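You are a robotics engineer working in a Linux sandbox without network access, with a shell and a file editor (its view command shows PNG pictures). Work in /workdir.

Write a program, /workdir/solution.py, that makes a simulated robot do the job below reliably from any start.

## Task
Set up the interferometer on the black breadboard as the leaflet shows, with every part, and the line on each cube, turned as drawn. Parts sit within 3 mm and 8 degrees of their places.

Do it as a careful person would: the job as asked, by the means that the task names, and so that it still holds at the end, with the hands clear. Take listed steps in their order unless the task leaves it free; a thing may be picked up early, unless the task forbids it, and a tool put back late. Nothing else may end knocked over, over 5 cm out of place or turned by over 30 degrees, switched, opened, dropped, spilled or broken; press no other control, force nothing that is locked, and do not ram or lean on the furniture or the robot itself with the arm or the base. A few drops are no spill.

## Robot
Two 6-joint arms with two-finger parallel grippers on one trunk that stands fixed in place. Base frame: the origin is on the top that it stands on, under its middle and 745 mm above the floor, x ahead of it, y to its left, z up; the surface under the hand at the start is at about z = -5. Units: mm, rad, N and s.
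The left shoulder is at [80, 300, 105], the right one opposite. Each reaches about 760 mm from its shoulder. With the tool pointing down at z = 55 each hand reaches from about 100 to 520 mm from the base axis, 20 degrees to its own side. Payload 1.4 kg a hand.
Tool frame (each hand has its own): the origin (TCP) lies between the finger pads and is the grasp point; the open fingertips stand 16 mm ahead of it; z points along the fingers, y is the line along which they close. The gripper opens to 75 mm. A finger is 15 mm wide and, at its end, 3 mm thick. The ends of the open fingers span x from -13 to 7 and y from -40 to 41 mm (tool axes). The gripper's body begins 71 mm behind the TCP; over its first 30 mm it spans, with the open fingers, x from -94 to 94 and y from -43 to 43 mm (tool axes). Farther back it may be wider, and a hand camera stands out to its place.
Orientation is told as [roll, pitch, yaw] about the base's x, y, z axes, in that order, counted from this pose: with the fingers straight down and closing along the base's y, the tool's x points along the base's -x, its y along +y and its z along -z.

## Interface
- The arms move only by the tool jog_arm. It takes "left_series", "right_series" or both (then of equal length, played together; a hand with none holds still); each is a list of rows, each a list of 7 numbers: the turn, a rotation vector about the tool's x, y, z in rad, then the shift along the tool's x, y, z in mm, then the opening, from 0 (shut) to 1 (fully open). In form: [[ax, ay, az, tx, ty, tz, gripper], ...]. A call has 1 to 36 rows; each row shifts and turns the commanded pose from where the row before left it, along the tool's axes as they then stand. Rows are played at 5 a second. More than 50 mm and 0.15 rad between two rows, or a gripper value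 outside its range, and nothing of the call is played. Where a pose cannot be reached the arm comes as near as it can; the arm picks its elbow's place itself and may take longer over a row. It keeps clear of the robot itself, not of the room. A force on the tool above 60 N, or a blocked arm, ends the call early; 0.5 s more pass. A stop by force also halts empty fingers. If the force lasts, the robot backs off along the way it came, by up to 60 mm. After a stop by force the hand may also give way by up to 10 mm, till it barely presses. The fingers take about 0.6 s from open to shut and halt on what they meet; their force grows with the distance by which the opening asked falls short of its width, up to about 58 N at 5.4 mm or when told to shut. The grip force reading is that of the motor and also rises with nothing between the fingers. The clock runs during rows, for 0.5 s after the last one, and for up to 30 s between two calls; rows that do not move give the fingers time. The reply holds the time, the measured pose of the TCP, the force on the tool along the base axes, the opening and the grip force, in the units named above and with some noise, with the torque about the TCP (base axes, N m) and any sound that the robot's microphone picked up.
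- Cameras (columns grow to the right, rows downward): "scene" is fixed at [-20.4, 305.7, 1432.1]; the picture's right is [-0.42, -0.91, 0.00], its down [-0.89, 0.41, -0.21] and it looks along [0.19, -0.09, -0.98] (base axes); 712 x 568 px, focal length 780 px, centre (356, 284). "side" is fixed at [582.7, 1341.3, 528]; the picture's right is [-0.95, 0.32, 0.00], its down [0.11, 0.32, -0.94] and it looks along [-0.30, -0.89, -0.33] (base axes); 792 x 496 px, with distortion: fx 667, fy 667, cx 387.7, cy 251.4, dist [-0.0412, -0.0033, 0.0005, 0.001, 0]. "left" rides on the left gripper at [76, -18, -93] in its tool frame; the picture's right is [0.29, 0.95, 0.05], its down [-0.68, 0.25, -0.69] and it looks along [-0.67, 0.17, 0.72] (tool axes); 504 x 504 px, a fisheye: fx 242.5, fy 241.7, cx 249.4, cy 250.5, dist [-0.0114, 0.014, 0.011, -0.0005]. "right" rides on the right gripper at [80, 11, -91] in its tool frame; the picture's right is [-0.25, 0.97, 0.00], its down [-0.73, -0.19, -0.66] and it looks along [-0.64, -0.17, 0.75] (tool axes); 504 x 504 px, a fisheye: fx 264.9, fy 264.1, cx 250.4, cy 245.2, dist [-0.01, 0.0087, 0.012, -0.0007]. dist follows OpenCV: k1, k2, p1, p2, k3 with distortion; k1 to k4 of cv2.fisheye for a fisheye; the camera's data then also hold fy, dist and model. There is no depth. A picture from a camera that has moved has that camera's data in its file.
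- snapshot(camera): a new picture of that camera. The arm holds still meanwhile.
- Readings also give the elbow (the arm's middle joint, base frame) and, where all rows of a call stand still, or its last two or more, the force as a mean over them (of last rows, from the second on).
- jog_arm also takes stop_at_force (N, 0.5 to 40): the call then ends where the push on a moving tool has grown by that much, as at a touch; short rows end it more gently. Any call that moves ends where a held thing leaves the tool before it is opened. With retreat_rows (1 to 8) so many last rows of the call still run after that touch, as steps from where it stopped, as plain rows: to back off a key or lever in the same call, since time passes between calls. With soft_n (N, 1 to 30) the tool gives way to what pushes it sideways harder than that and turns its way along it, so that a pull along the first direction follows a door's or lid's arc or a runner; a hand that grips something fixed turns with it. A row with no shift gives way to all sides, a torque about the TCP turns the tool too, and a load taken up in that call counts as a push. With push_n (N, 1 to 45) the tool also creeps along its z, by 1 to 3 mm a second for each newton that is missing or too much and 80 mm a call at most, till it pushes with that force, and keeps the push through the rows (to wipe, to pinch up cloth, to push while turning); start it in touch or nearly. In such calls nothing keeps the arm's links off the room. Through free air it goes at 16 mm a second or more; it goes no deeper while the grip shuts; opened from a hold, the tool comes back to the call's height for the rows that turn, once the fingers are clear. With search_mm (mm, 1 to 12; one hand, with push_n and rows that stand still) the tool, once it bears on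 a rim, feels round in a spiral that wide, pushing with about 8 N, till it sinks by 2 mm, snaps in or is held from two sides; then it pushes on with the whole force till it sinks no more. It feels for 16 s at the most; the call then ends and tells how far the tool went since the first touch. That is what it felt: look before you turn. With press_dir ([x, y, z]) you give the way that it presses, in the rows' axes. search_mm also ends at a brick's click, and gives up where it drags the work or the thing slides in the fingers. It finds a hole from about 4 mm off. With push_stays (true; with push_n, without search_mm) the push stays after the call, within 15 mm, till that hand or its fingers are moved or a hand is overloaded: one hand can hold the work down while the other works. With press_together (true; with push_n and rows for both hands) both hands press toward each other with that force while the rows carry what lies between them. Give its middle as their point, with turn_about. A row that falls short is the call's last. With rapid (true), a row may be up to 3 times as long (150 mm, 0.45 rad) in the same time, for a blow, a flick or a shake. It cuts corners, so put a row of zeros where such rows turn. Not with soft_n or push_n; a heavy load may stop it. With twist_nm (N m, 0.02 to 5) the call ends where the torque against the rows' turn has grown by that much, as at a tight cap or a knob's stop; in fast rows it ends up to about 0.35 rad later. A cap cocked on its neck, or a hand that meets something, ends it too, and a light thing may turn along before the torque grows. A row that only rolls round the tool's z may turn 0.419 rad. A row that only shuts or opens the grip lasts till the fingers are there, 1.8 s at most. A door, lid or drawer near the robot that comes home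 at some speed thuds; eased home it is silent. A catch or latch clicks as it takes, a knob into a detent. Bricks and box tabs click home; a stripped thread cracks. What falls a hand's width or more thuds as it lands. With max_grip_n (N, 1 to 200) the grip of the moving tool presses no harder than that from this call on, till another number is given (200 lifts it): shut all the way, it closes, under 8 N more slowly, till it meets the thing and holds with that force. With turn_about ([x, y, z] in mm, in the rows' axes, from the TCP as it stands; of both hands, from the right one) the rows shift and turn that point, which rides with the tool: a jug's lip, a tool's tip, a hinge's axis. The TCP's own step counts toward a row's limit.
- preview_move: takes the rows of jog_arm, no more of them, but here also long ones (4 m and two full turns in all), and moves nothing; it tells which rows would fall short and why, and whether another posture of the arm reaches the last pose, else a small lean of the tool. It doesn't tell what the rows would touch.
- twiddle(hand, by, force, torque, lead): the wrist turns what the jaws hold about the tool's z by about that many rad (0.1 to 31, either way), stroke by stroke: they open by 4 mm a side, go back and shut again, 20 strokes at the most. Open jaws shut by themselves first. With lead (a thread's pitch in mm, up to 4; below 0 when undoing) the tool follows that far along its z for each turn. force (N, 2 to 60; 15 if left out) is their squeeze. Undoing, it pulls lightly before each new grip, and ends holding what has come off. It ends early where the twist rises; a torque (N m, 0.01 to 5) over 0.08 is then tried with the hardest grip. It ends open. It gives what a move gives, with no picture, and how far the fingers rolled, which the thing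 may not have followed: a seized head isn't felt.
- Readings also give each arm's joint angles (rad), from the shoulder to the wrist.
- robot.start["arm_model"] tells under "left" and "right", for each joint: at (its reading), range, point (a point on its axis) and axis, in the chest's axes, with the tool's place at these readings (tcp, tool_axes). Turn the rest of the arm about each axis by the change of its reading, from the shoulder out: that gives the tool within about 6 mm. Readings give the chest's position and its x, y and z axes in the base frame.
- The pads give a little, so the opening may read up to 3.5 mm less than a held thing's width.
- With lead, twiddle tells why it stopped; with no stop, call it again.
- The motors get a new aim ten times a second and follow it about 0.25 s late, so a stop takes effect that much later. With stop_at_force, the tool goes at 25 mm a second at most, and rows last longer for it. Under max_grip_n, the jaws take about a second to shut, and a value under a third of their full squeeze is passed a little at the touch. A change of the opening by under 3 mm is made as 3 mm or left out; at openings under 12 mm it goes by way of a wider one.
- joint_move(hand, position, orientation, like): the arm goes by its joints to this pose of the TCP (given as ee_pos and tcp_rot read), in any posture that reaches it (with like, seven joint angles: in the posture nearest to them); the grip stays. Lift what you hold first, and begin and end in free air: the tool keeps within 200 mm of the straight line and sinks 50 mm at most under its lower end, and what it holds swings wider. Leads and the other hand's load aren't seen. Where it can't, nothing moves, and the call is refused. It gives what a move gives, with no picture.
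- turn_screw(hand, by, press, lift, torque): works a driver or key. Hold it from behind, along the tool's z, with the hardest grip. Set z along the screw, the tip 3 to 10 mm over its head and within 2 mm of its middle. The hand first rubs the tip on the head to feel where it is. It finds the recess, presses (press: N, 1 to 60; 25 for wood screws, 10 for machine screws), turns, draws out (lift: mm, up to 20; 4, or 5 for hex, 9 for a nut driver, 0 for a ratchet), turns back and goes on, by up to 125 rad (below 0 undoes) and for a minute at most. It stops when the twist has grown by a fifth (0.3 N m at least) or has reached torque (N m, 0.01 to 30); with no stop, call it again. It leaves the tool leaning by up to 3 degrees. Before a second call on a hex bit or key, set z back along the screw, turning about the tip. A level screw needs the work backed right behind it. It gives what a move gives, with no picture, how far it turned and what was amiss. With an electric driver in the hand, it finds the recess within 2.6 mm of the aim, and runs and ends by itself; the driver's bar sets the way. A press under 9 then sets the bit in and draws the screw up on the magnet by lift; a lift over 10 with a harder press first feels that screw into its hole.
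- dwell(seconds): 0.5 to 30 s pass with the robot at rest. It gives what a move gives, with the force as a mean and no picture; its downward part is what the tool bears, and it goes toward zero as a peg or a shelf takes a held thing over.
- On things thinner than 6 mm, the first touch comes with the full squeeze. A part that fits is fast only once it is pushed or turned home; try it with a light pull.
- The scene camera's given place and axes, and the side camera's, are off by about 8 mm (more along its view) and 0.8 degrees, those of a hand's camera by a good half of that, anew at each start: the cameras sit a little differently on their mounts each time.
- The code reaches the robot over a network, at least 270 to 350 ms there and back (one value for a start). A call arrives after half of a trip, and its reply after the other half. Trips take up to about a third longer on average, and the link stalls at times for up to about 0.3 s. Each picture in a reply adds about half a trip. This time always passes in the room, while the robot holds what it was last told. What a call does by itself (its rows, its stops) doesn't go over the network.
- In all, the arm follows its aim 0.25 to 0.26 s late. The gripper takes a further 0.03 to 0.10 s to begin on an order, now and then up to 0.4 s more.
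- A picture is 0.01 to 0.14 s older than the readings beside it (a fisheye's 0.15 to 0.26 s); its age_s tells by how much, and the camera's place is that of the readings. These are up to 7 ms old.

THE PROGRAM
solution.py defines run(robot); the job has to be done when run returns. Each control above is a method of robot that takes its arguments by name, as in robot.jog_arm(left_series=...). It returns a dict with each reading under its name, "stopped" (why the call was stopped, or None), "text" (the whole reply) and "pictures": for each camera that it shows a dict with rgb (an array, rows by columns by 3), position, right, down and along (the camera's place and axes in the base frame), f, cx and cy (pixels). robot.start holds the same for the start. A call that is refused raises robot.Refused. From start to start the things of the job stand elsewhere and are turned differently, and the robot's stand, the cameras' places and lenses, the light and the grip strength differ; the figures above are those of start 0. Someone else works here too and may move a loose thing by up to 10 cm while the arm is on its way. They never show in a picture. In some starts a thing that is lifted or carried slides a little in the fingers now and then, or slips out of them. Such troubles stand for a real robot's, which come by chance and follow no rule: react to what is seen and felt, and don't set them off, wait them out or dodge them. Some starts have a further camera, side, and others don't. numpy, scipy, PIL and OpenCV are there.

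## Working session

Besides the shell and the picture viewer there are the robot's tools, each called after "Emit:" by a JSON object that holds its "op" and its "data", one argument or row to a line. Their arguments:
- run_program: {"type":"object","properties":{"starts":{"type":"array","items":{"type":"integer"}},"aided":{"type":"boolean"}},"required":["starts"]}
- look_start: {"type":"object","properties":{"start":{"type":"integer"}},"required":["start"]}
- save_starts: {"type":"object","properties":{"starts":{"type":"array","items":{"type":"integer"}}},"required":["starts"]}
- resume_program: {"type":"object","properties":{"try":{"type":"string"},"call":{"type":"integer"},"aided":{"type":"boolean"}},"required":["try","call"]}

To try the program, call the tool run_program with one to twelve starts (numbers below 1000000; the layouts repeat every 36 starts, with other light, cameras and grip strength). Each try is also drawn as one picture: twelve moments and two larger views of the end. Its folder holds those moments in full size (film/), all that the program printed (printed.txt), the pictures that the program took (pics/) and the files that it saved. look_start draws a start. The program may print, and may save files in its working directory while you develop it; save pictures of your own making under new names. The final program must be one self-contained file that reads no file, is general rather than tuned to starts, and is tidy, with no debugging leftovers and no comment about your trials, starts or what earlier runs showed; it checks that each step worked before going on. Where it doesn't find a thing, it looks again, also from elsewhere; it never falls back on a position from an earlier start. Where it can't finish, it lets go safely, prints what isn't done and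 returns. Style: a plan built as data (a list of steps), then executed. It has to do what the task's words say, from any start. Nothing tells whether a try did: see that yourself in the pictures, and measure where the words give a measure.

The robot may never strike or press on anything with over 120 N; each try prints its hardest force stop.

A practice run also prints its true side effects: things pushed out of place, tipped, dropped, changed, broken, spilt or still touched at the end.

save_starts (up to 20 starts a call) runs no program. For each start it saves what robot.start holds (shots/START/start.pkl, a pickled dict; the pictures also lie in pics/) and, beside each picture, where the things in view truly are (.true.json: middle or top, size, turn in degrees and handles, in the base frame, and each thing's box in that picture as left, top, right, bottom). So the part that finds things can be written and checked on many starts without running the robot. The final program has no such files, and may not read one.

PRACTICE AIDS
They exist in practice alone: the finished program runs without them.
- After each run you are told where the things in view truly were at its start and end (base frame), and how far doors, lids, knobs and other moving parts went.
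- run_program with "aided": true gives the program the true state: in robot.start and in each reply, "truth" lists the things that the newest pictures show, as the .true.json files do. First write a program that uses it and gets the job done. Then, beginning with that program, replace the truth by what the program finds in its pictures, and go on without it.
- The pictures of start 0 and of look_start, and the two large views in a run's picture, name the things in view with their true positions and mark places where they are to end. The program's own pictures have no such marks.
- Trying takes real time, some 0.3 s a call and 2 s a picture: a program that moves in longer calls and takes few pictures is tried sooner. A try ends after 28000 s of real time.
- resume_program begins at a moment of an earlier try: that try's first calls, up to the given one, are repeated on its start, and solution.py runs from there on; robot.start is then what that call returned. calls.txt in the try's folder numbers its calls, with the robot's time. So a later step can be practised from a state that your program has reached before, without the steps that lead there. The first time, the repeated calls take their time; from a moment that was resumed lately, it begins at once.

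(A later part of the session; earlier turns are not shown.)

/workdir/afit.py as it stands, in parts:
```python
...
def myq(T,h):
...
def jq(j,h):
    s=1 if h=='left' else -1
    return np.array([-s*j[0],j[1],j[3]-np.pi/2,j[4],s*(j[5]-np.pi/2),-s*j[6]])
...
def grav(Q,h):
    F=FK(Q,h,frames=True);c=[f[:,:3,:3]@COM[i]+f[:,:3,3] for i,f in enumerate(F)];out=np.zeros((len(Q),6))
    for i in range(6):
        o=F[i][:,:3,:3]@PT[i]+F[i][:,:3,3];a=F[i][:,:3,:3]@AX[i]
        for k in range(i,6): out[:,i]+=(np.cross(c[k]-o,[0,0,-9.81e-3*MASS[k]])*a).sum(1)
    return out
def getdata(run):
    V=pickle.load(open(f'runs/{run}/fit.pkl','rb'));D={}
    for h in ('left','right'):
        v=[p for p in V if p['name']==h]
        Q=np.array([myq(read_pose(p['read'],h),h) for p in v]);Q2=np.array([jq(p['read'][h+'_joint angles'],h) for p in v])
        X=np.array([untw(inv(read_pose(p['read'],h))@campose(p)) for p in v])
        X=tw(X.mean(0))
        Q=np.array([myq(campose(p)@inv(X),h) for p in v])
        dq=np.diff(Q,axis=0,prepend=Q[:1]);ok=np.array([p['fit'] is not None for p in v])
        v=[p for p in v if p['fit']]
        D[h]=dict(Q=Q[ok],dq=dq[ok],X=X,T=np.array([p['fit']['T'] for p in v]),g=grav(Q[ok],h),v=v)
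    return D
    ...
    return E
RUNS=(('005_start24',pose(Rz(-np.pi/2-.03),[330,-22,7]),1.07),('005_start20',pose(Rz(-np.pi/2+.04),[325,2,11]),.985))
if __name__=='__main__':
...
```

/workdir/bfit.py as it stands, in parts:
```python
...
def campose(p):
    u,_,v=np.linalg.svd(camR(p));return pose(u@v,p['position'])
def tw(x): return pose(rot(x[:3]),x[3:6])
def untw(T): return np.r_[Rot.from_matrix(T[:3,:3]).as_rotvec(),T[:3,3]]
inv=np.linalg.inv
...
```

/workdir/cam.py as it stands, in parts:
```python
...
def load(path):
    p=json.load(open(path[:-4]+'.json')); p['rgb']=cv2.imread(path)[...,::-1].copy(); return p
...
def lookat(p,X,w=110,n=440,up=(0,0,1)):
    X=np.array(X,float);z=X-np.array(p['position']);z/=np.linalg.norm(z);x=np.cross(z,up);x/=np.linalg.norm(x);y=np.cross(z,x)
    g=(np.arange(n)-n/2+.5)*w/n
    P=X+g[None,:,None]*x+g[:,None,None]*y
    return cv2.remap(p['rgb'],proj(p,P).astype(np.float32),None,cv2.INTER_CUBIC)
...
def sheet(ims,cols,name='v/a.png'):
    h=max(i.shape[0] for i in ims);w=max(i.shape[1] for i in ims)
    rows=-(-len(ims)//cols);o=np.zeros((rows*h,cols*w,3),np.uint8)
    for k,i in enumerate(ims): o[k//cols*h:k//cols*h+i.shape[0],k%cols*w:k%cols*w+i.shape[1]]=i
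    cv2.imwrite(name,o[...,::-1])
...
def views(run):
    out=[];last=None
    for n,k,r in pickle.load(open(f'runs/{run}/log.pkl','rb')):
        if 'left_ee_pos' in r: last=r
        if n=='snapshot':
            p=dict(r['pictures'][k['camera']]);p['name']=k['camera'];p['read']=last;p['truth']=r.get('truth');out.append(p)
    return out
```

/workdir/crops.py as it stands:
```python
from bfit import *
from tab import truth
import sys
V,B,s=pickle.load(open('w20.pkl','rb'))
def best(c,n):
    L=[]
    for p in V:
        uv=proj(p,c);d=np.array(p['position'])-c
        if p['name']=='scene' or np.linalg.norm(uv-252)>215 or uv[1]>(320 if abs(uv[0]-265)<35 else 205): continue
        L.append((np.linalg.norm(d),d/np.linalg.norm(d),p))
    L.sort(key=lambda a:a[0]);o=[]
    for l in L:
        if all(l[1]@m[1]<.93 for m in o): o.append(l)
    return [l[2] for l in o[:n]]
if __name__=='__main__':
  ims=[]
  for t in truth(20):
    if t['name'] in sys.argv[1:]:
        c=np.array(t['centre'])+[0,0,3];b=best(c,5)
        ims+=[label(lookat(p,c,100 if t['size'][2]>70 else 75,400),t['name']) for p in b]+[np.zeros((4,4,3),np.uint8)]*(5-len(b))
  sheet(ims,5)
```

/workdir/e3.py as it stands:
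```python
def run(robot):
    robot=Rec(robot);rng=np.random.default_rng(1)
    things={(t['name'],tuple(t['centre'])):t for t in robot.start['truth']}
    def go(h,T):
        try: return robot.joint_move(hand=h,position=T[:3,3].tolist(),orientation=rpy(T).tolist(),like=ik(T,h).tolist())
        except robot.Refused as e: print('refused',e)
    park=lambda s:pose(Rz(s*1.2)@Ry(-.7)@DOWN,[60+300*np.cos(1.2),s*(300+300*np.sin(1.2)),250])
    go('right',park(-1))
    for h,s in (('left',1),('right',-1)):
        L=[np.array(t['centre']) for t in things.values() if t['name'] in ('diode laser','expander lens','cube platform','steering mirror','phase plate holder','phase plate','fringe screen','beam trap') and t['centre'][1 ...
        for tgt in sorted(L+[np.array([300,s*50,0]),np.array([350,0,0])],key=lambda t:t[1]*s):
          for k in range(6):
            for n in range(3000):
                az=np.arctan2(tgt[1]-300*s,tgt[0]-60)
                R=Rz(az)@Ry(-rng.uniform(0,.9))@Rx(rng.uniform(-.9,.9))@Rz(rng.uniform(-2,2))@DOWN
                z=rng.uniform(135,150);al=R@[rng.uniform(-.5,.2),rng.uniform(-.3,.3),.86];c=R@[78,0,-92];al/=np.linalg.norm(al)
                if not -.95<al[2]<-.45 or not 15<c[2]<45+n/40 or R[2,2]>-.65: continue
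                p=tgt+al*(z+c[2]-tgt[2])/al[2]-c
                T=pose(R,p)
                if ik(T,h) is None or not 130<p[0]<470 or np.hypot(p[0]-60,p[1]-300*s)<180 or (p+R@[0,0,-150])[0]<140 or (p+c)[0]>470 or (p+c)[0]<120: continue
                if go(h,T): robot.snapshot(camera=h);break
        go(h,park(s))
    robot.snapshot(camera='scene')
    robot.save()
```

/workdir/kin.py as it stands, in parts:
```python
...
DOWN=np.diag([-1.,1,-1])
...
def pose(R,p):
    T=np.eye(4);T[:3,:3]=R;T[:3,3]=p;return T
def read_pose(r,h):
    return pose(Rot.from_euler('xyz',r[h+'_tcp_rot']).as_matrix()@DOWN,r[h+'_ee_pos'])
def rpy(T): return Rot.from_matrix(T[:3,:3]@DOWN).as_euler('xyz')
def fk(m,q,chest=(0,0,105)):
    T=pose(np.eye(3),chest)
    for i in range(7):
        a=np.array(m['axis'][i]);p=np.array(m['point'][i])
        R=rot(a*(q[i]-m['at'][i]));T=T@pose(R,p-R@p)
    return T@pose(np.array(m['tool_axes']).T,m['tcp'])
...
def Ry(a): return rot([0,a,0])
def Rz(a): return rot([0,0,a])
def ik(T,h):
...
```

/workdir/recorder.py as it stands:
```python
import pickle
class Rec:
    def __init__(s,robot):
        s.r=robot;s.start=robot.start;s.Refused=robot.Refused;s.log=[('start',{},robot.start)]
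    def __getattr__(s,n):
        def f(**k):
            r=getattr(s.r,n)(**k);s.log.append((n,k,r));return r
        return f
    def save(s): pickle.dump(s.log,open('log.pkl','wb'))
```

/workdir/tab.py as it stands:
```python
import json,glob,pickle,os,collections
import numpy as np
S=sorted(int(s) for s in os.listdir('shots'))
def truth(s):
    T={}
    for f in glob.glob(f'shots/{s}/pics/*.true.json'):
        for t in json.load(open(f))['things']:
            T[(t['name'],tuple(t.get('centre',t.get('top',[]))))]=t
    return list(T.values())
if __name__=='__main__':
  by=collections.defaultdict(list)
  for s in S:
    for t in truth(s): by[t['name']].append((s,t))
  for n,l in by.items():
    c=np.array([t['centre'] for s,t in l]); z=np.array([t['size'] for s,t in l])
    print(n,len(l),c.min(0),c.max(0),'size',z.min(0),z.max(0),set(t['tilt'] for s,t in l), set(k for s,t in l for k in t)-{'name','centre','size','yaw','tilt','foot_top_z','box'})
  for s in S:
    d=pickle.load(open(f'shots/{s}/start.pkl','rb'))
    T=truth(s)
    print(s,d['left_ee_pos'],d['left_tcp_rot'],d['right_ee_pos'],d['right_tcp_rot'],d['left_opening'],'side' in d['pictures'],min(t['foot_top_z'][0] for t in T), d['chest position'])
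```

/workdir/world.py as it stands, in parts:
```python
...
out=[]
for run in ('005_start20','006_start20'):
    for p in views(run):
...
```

View /workdir/v/a.png

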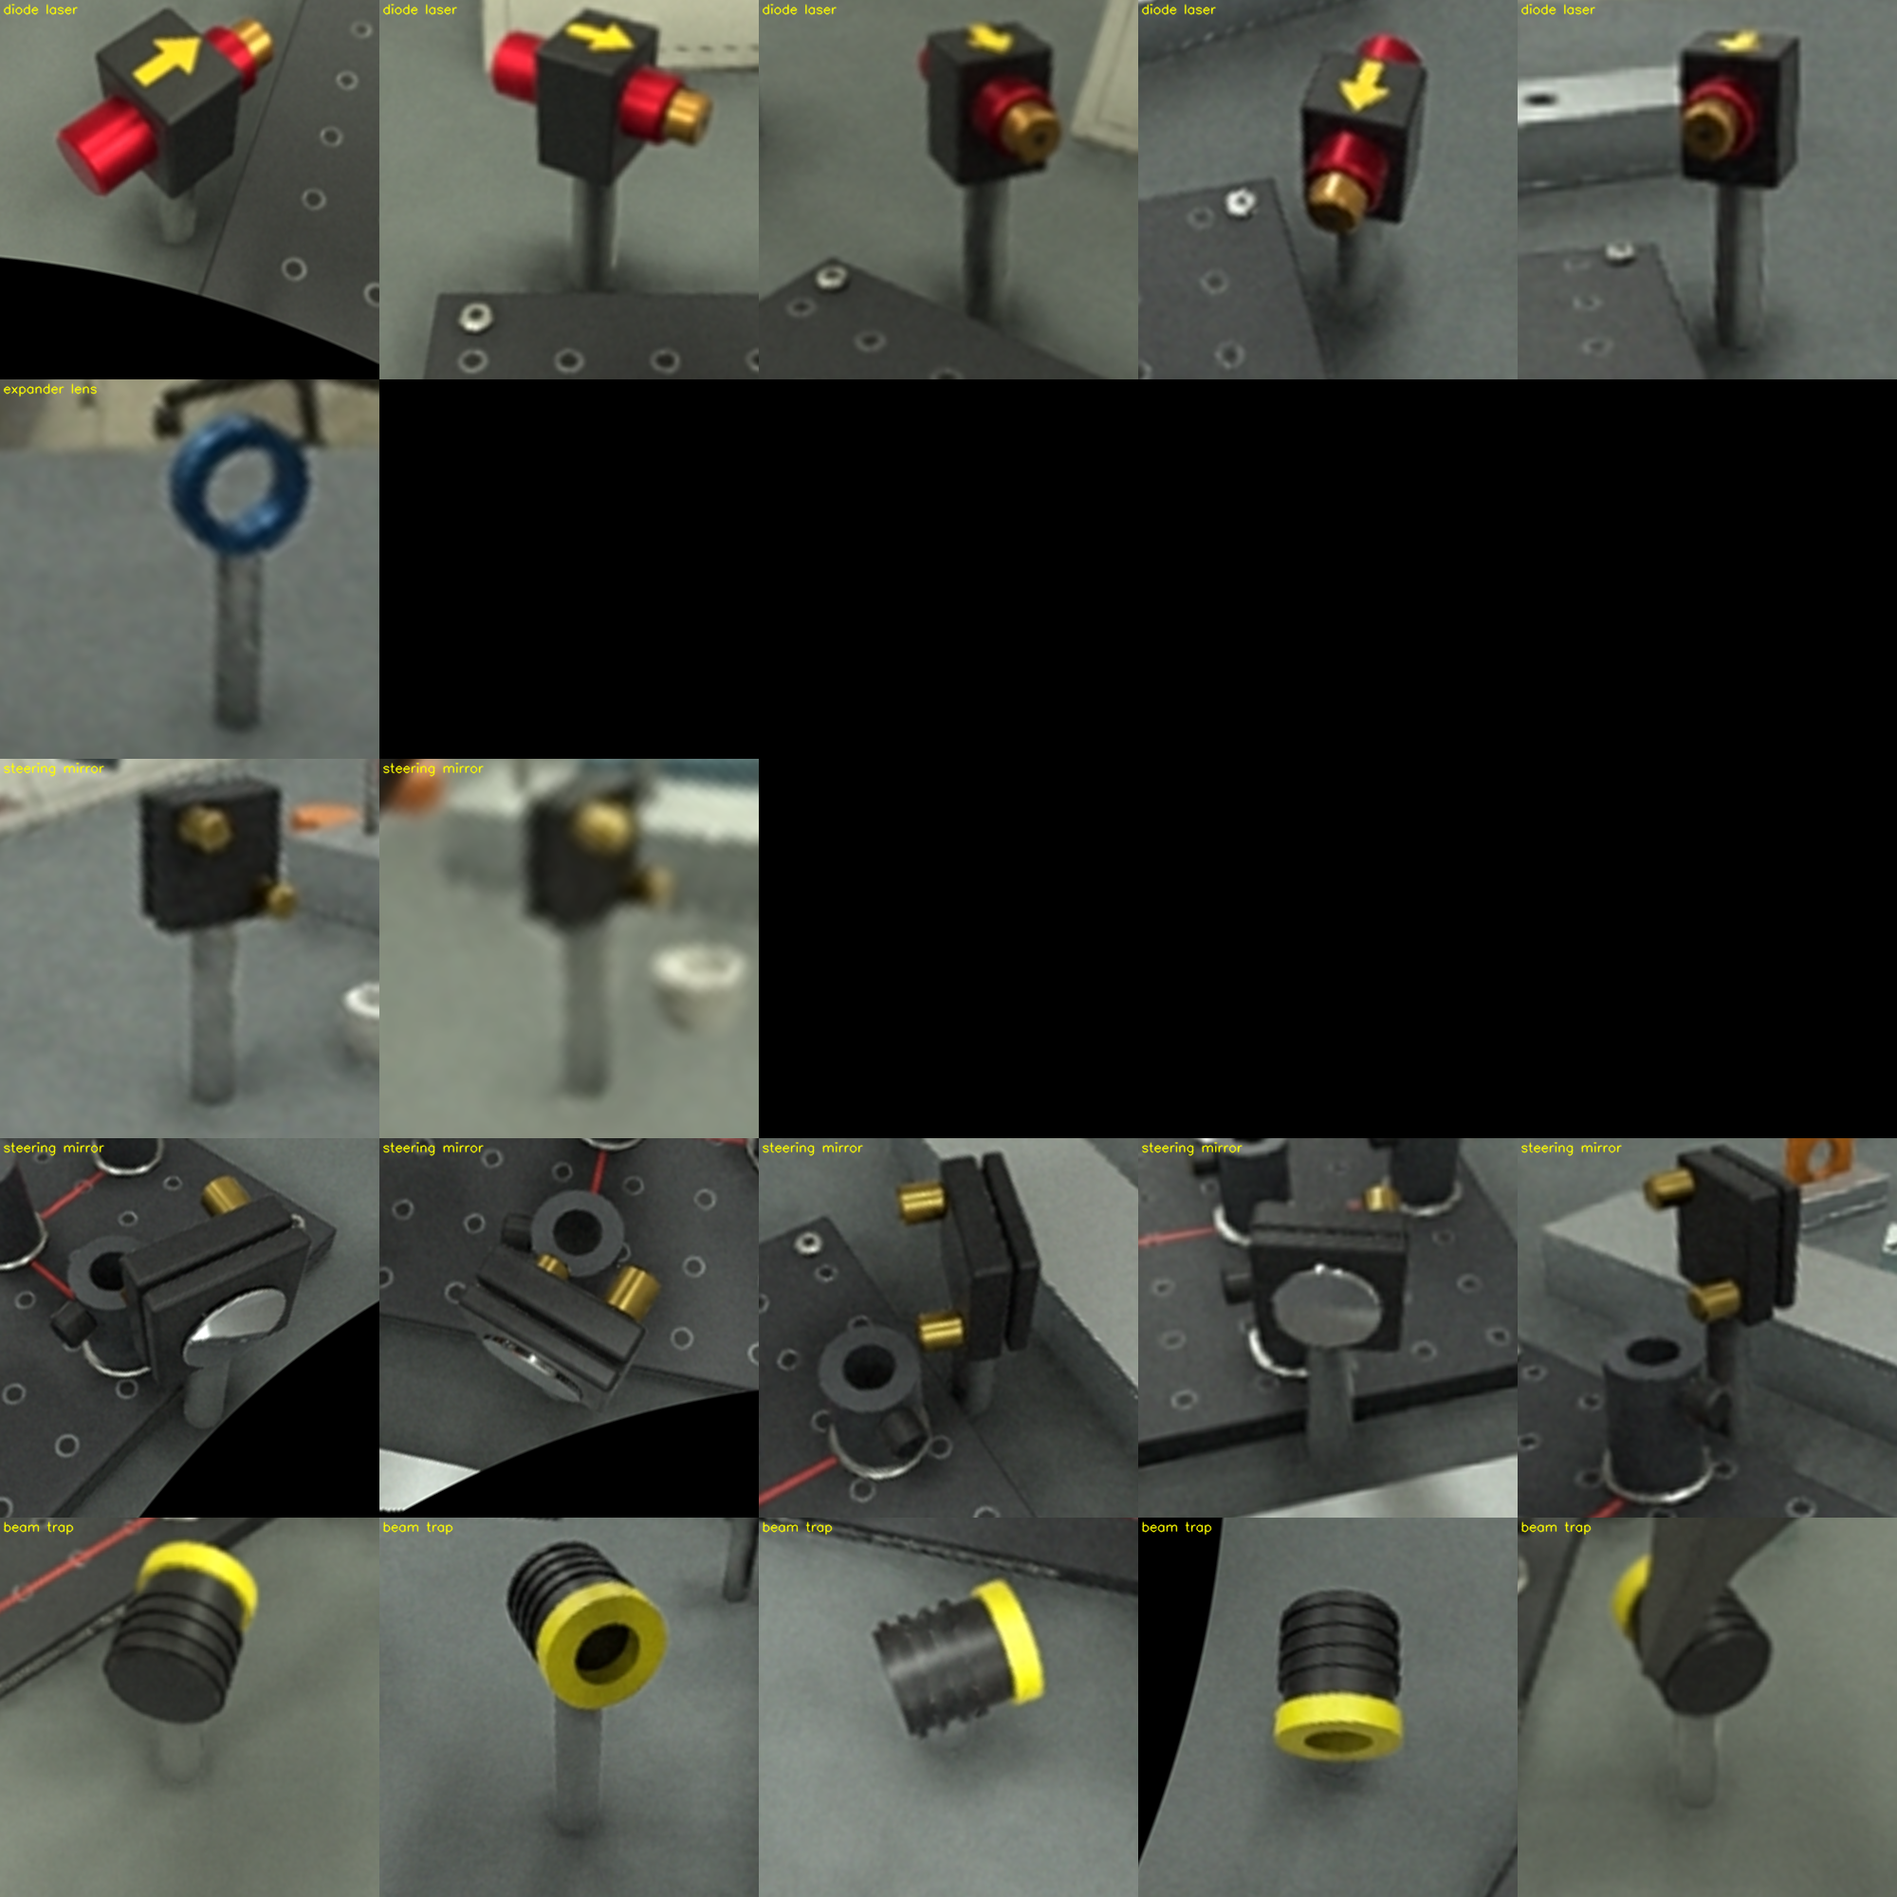

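```bash
cd /workdir; sed -i 's/else 75,400)/else 75,300)/' crops.py; python3 crops.py 'cube platform' 'phase plate holder' 'fringe screen' 'beam splitter cube' 'phase plate'; python3 -c "
import cv2,numpy as np
i=cv2.imread('v/a.png');print(i.shape);cv2.imwrite('v/a.png',np.vstack([i[:1500],i[1800:]]))"
```

```text
(2100, 1500, 3)
```

View /workdir/v/a.png

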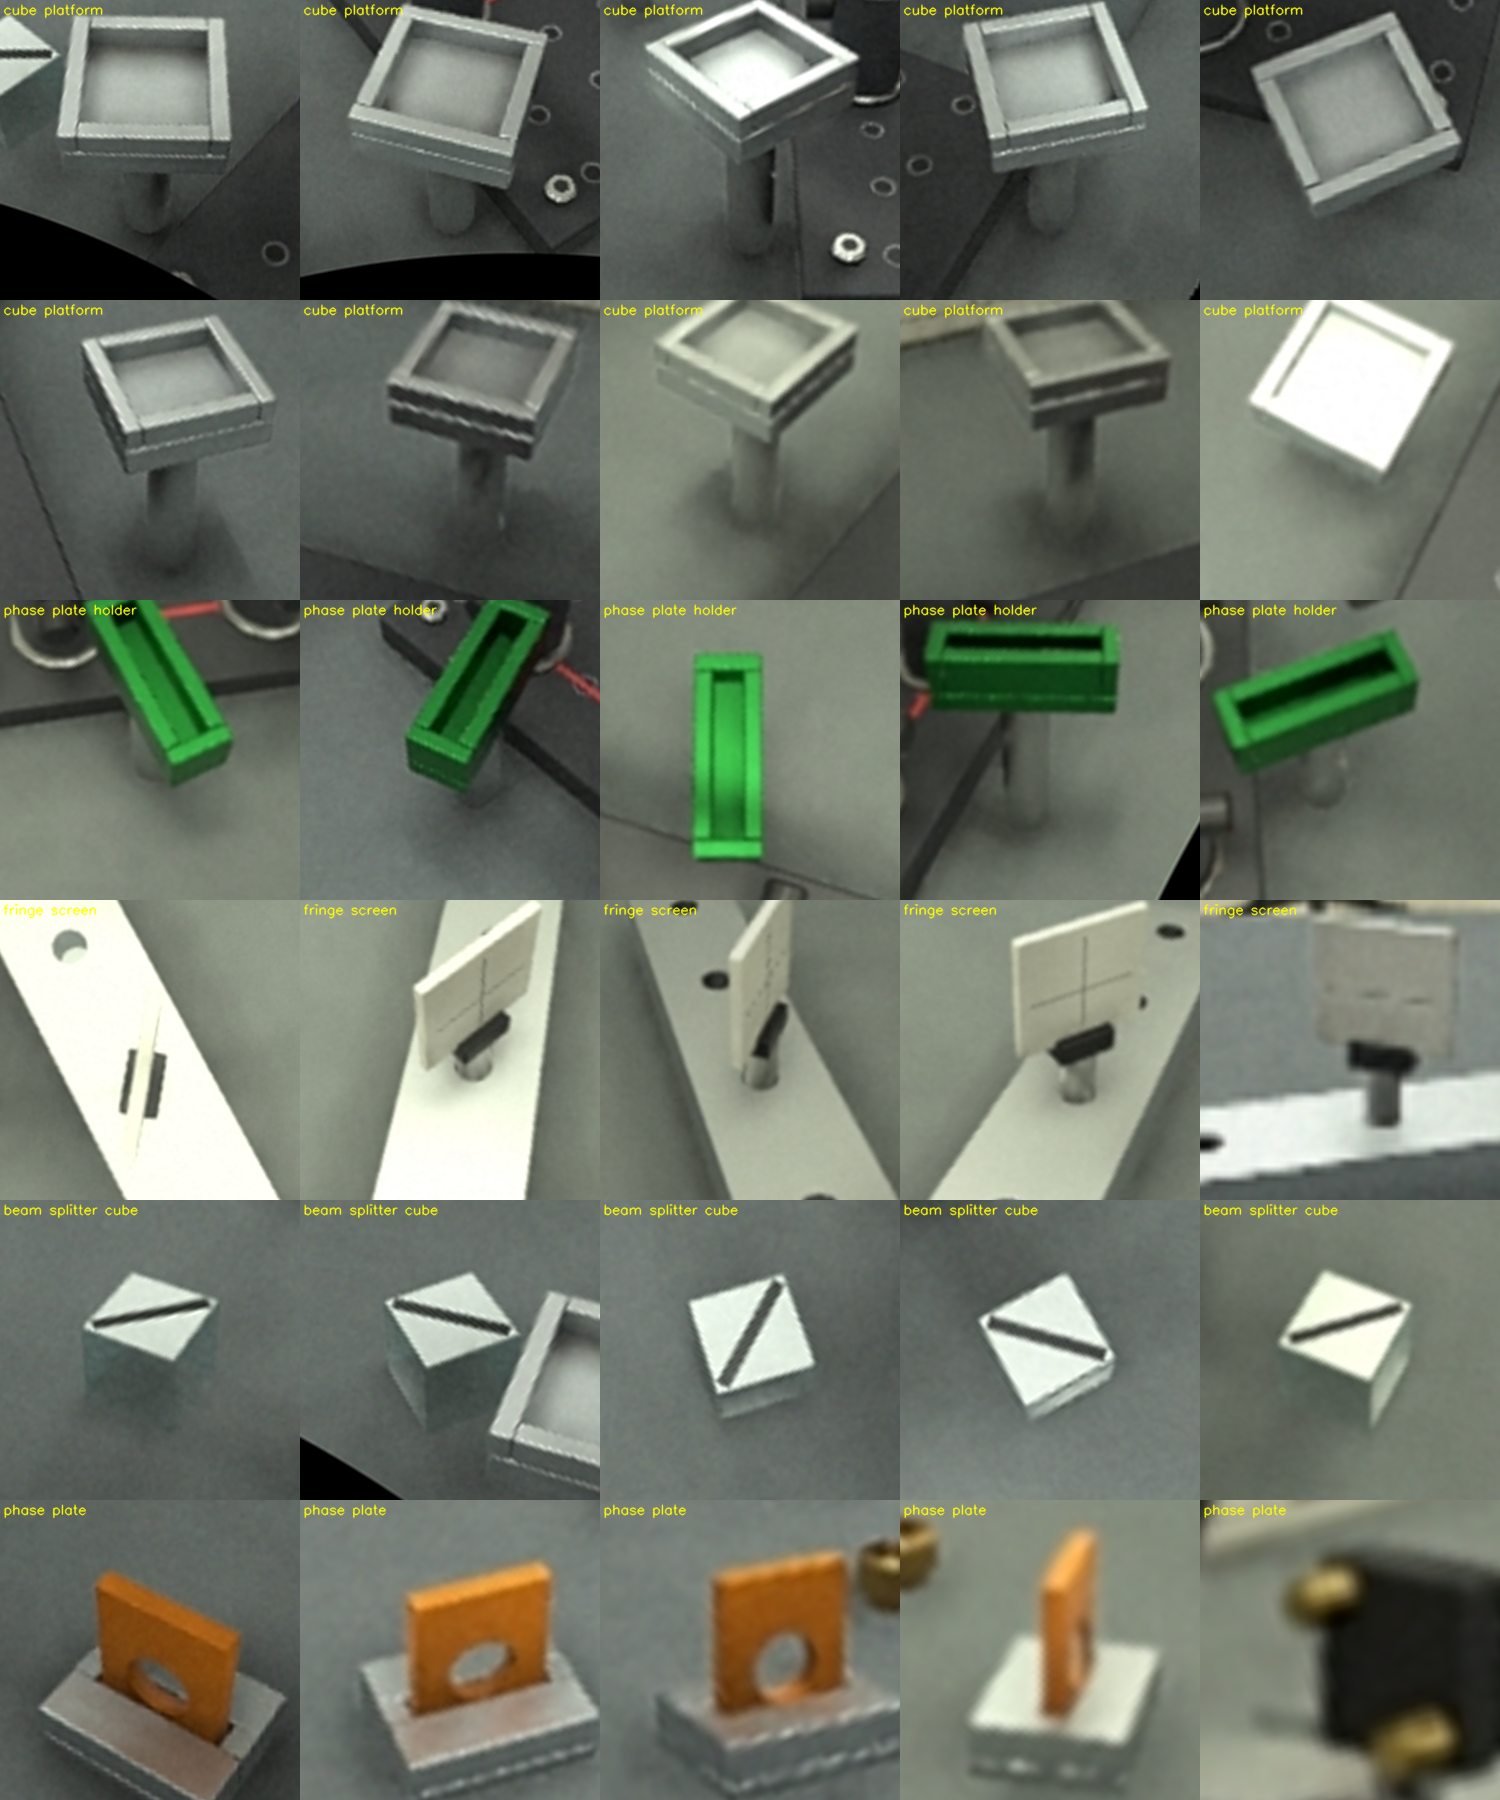

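```bash
cd /workdir
cat > t1.py <<'E'
from afit import *
import matplotlib; matplotlib.use('Agg'); import matplotlib.pyplot as plt
fig,ax=plt.subplots(4,6,figsize=(20,11));r=0
for run in ('005_start24','006_start20'):
  L=pickle.load(open(f'runs/{run}/log.pkl','rb'))
  for h in ('left','right'):
    C=[];Q=[];Q2=[];Q3=[];X=inv(read_pose(L[0][2],h))@campose(L[0][2]['pictures'][h])
    for i,(n,k,rr) in enumerate(L[:-1]):
        if n=='joint_move' and k['hand']==h:
            C.append(jq(k['like'],h));Q.append(myq(read_pose(rr,h),h));Q2.append(jq(rr[h+'_joint angles'],h))
            if L[i+1][0]=='snapshot' and h in L[i+1][2]['pictures']:
                T=campose(L[i+1][2]['pictures'][h])@inv(X);Q3.append(np.r_[(myq(T,h)-Q2[-1])*57.3,untw(inv(T)@read_pose(rr,h))*[57,57,57,1,1,1]])
    C=np.array(C);Q=np.array(Q);print(np.std(Q3,0))
    for j in range(6): ax[r,j].scatter(np.diff(Q[:,j]),(C-Q)[1:,j]*57.3,c=grav(Q,h)[1:,j]);ax[r,j].grid()
    r+=1
plt.tight_layout();plt.savefig('v/a.png',dpi=80)
E
python3 t1.py
```

```text
Traceback (most recent call last):
  File "/workdir/t1.py", line 2, in <module>
    import matplotlib; matplotlib.use('Agg'); import matplotlib.pyplot as plt
    ^^^^^^^^^^^^^^^^^
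ModuleNotFoundError: No module named 'matplotlib'
```

View /workdir/v/a.png

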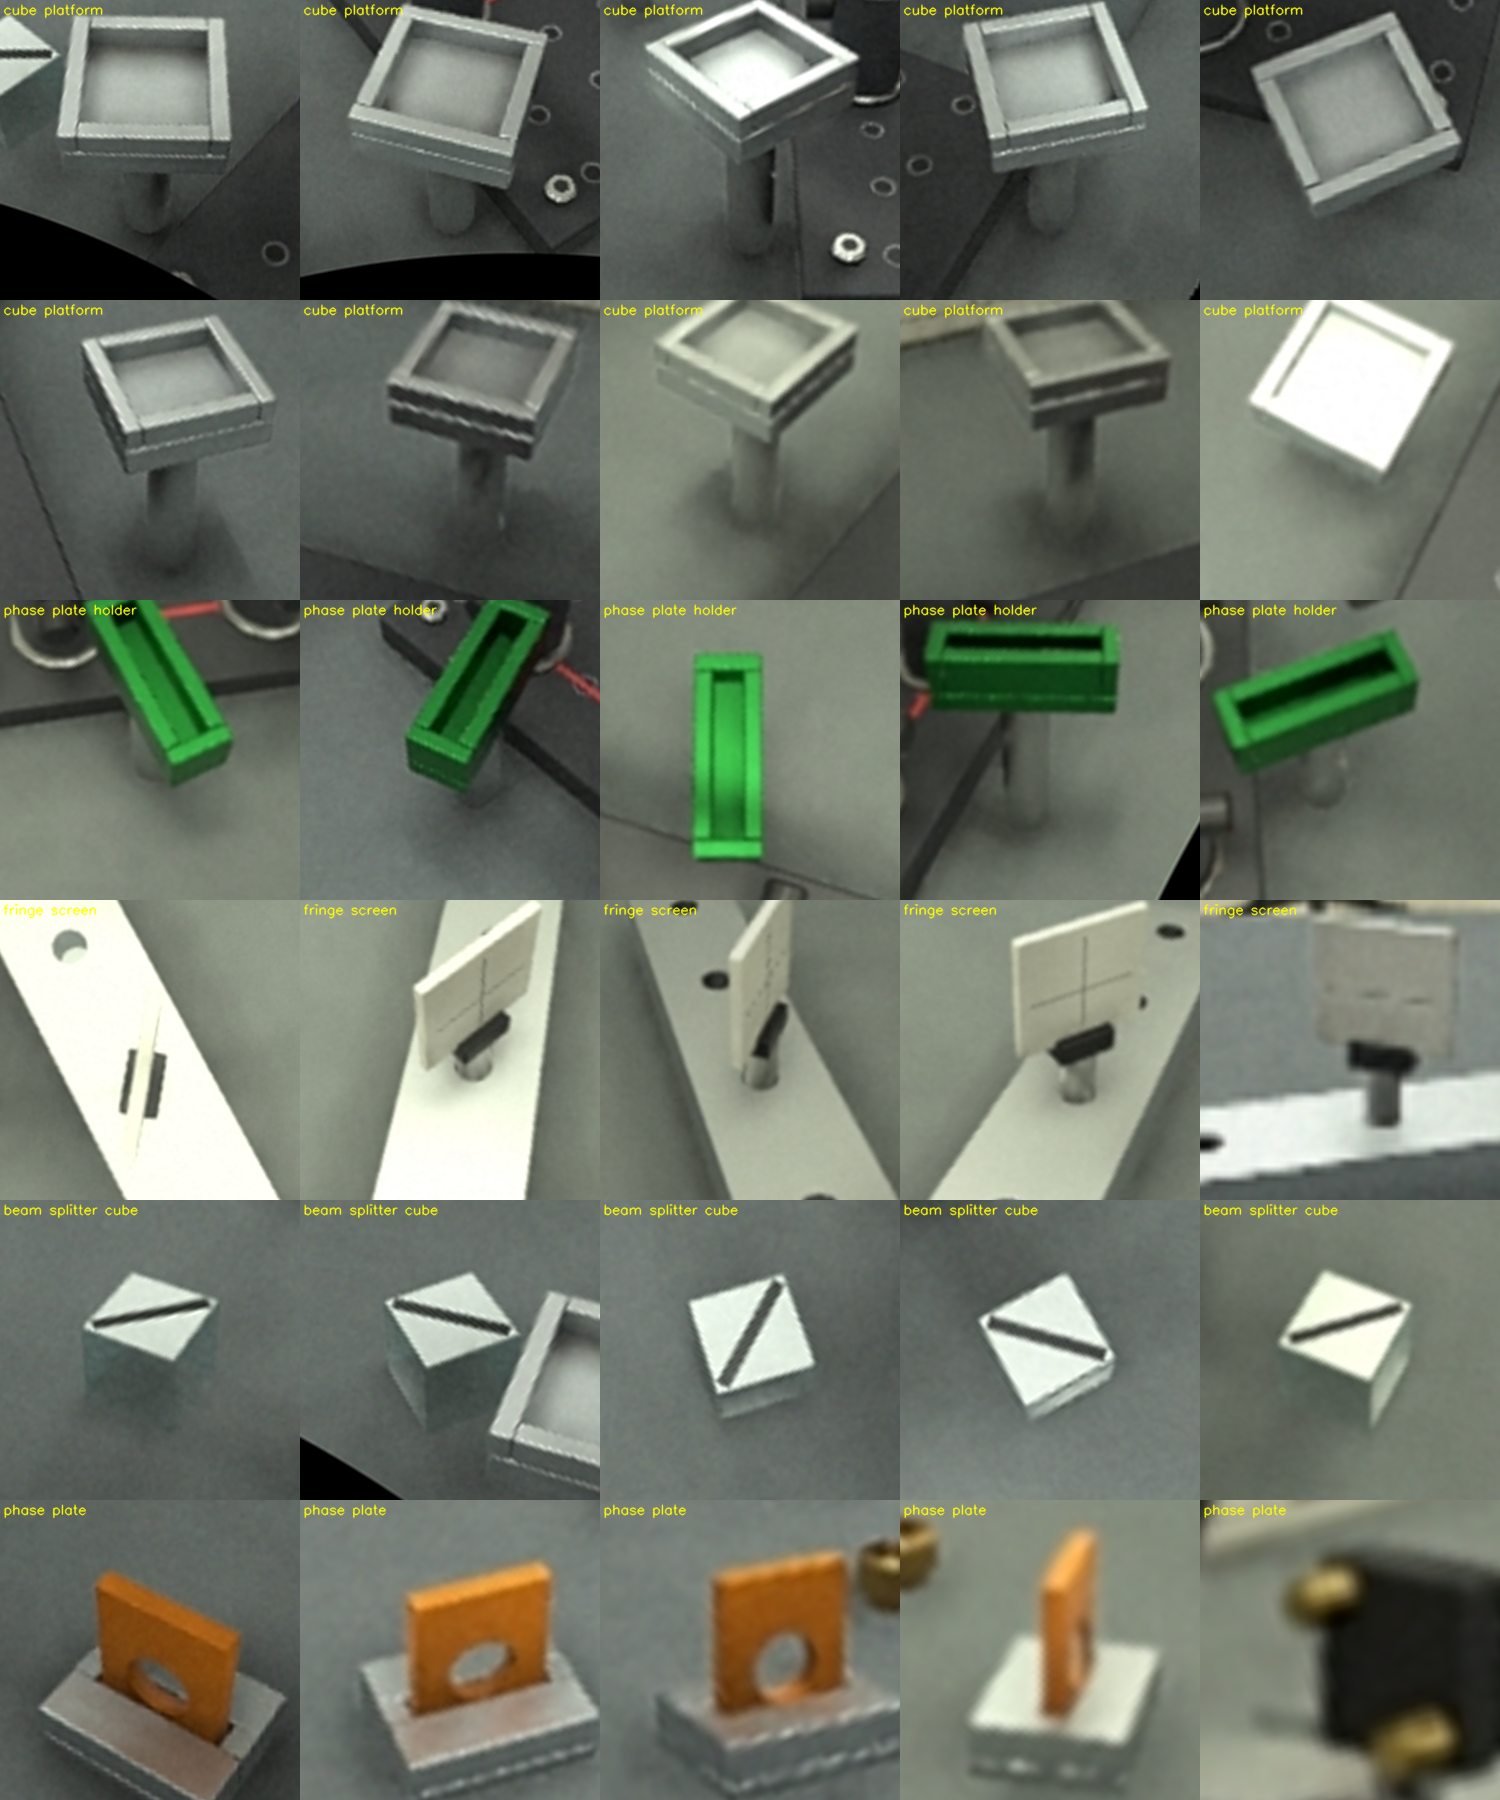

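```bash
cd /workdir; cat >> cam.py <<'E'
def plot(series,title='',w=300,h=220,line=False):
    im=np.full((h,w,3),255,np.uint8);X=np.concatenate([s[0] for s in series]);Y=np.concatenate([s[1] for s in series])
    x0,x1,y0,y1=X.min(),X.max()+1e-9,Y.min(),Y.max()+1e-9
    f=lambda x,y:(int(40+(x-x0)/(x1-x0)*(w-50)),int(h-20-(y-y0)/(y1-y0)*(h-40)))
    cv2.line(im,f(x0,0),f(x1,0),(200,200,200));cv2.line(im,f(0,y0),f(0,y1),(200,200,200))
    for (x,y),c in zip(series,[(0,0,220),(220,0,0),(0,150,0),(0,0,0),(200,120,0),(160,0,160)]*9):
        P=[f(a,b) for a,b in zip(x,y)]
        for p in P: cv2.circle(im,p,2,c,-1)
        if line: cv2.polylines(im,[np.int32(P)],False,c)
    for t,p in ((f'{y0:.2f}',(0,h-20)),(f'{y1:.2f}',(0,22)),(f'{x0:.2f}',(35,h-4)),(f'{x1:.2f}',(w-45,h-4)),(title,(70,12))): cv2.putText(im,t,p,0,.38,(0,0,0),1,cv2.LINE_AA)
    return im
E
cat > e4.py <<'E'
def run(robot):
    robot=Rec(robot);h='left';m=robot.start['arm_model'][h]
    def go(h,T):
        try: return robot.joint_move(hand=h,position=T[:3,3].tolist(),orientation=rpy(T).tolist(),like=ik(T,h).tolist())
        except robot.Refused as e: print('refused',e)
    def row(A,B,g=1):
        D=np.linalg.inv(A)@B;return [*Rot.from_matrix(D[:3,:3]).as_rotvec(),*D[:3,3],g]
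    T=pose(Rz(-.5)@Ry(-.3)@DOWN,[350,120,150]);go(h,T);q=ik(T,h)
    steps=[.1]*14+[-.1]*20+[.1]*16+[-1,1,-1,1,.5,.5,.25,.25,-2,2]
    for d in steps:
        q2=q+np.radians(d)*np.array([-1,1,0,1,1.5,1.5,-1.5]);robot.jog_arm(left_series=[row(fk(m,q),fk(m,q2))]);q=q2
    for d,n in ((-4,10),(4,10),(-4,3),(4,3),(-4,30),(4,30)):
        Q=[q+np.radians(d)*np.array([-1,1,0,-1,1.5,1.5,-1.5])*k/n for k in range(n+1)]
        robot.jog_arm(left_series=[row(fk(m,a),fk(m,b)) for a,b in zip(Q,Q[1:])]);q=Q[-1]
    go(h,T)
    r=robot.jog_arm(left_series=[[0,0,.14,30,0,0,1]]*3);print(np.linalg.inv(T)@read_pose(r,h))
    go(h,T)
    for g in (.5,.3,.1,0,1):
        r=robot.jog_arm(left_series=[[0,0,0,0,0,0,g]]);print(g,r['left_opening'],r['left_grip_force'],r['t']);robot.snapshot(camera='left')
    go('right',pose(Rz(1.1)@Ry(-1.25)@DOWN,[300,-110,290]))
    for yaw in (-2.4,-1.57,-.8,0,.8,1.4):
        T=pose(Rz(yaw)@DOWN,[300,90,160])
        if ik(T,h) is not None and go(h,T): robot.snapshot(camera='right');robot.snapshot(camera='left')
    robot.save()
E
cat kin.py recorder.py e4.py > solution.py
```

```text
(no output)
```

Emit:
{"op": "run_program", "data": {
  "starts": [20],
  "aided": true
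}}

```text
start 20: the program ran to its end; ended at 116 s after 99 calls; force stops 0; side effects: none; picture: runs/007_start20/film.png
truly, at the start (base frame, mm): diode laser middle [434.0, 137.0, 41.0], turned -119.0 degrees; expander lens middle [219.0, 366.0, 43.0], turned -158.0 degrees; cube platform middle [216.0, -165.0, 31.0], turned 41.0 degrees; cube platform middle [451.0, -18.0, 31.0], turned 179.0 degrees; steering mirror middle [357.0, -459.0, 43.0], turned 63.0 degrees; steering mirror middle [342.0, -195.0, 43.0], turned -18.0 degrees; phase plate holder middle [204.0, 119.0, 29.0], turned 19.0 degrees; fringe screen middle [330.0, 270.0, 50.0], turned -24.0 degrees; beam trap middle [166.0, -37.0, 41.0], turned 34.0 degrees; beam splitter cube middle [157.0, -164.0, 12.0], turned -3.0 degrees; beam splitter cube middle [346.0, -314.0, 12.0], turned -155.0 degrees; phase plate middle [425.0, -366.0, 27.0], turned 76.0 degrees; post stand middle [330.0, 270.0, 13.0], turned -77.0 degrees; post stand middle [341.0, -256.0, 13.0], turned -89.0 degrees; phase plate stand middle [425.0, -366.0, 7.0], turned -104.0 degrees; objective cell middle [476.0, -469.0, 8.0], turned -114.0 degrees
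truly, at the end (base frame, mm): diode laser middle [434.0, 137.0, 41.0], turned -119.0 degrees; expander lens middle [219.0, 366.0, 43.0], turned -158.0 degrees; cube platform middle [216.0, -165.0, 31.0], turned 41.0 degrees; cube platform middle [451.0, -18.0, 31.0], turned 179.0 degrees; steering mirror middle [357.0, -459.0, 43.0], turned 63.0 degrees; steering mirror middle [342.0, -195.0, 43.0], turned -18.0 degrees; phase plate holder middle [204.0, 119.0, 29.0], turned 19.0 degrees; fringe screen middle [330.0, 270.0, 50.0], turned -24.0 degrees; beam trap middle [166.0, -37.0, 41.0], turned 34.0 degrees; beam splitter cube middle [157.0, -164.0, 12.0], turned -3.0 degrees; beam splitter cube middle [346.0, -314.0, 12.0], turned -155.0 degrees; phase plate middle [425.0, -366.0, 27.0], turned 76.0 degrees; post stand middle [330.0, 270.0, 13.0], turned -77.0 degrees; post stand middle [341.0, -256.0, 13.0], turned -89.0 degrees; leaflet middle [656.0, -23.0, 132.0], turned -87.0 degrees; phase plate stand middle [425.0, -366.0, 7.0], turned -104.0 degrees
[[ 9.17588003e-01 -3.97480561e-01  6.43897937e-03  8.81181839e+01]
 [ 3.97492550e-01  9.17605172e-01 -6.48584191e-04  1.21476472e+01]
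 [-5.65064116e-03  3.15457940e-03  9.99979059e-01 -5.65982687e-01]
 [ 0.00000000e+00  0.00000000e+00  0.00000000e+00  1.00000000e+00]]
0.5 38.1 0.1 92.0
0.3 23.0 0.1 93.8
0.1 8.1 0.0 95.6
0 0.0 42.3 97.2
1 74.8 0.0 99.3
```

```bash
cd /workdir; cat > t1.py <<'E'
from afit import *
ims=[]
for run in ('005_start24',):
  L=pickle.load(open(f'runs/{run}/log.pkl','rb'))
  for h in ('left','right'):
    C=[];Q=[];Q2=[];Q3=[];X=inv(read_pose(L[0][2],h))@campose(L[0][2]['pictures'][h])
    for i,(n,k,rr) in enumerate(L[:-1]):
        if n=='joint_move' and k['hand']==h:
            C.append(jq(k['like'],h));Q.append(myq(read_pose(rr,h),h));Q2.append(jq(rr[h+'_joint angles'],h))
            if L[i+1][0]=='snapshot' and h in L[i+1][2]['pictures']:
                T=campose(L[i+1][2]['pictures'][h])@inv(X);Q3.append(np.r_[(myq(T,h)-Q2[-1])*57.3,untw(inv(T)@read_pose(rr,h))*[57,57,57,1,1,1]])
    C=np.array(C);Q=np.array(Q);print(np.std(Q3,0))
    for j in range(6): ims.append(plot([(np.diff(Q[:,j]),(C-Q)[1:,j]*57.3)],f'{h} {j} cmd-read vs move'))
L=pickle.load(open(f'runs/007_start20/log.pkl','rb'));h='left'
T=pose(Rot.from_euler('xyz',L[1][1]['orientation']).as_matrix()@DOWN,L[1][1]['position']);C=[];Q=[]
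for n,k,r in L[2:]:
    if n!='jog_arm':break
    for row in k['left_series']:T=T@tw(np.array(row))
    C.append(myq(T,h));Q.append(myq(read_pose(r,h),h))
C=np.array(C)*57.3;Q=np.array(Q)*57.3
for j in range(6): ims.append(plot([(C[:50,j]-C[0,j],Q[:50,j]-C[0,j])],f'{j} read vs cmd',line=True))
print(np.c_[np.diff(C[49:,0]),(C-Q)[50:]])
sheet(ims,6)
V=[p for p in views('007_start20') if p['name']=='right']
sheet([lookat(p,[300,90,250],330,600) for p in V],3,'v/b.png')
E
python3 t1.py
```

```text
[0.08 0.1  0.13 0.1  0.1  0.11 0.08 0.08 0.1  0.29 0.36 0.29]
[0.09 0.16 0.2  0.14 0.12 0.15 0.12 0.1  0.13 0.41 0.44 0.42]
[[-1.   -0.13 -0.32 -0.91 -0.29 -0.55 -0.16]
 [ 1.    0.48  0.54  0.19  0.42  0.13  0.7 ]
 [-1.   -0.26 -0.38 -0.52 -0.62 -0.58 -0.28]
 [ 1.    0.42  0.58  0.3   0.28  0.22  0.37]
 [ 0.5   0.42  0.65  0.52  0.32  0.38  0.42]
 [ 0.5   0.26  0.57  0.43  0.38  0.47  0.42]
 [ 0.25  0.23  0.65 -0.04  0.51  0.62  0.52]
 [ 0.25  0.36  0.66  0.21  0.63  0.57  0.72]
 [-2.   -0.29 -0.89 -1.12 -0.46 -0.52 -0.4 ]
 [ 2.    0.28  0.8   0.03  0.86  0.47  0.3 ]
 [-4.   -0.19 -0.81  0.43 -0.53 -0.69 -0.42]
 [ 4.    0.27  0.63 -0.8   0.7   0.55  0.52]
 [-4.   -0.23 -0.58  0.29 -0.42 -0.47 -0.46]
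 [ 4.    0.32  0.62 -0.7   0.46  0.65  0.23]
 [-4.   -0.18 -0.62  0.37 -0.64 -0.6  -0.35]
 [ 4.    0.42  0.73 -1.02  0.77  0.71  0.55]]
```

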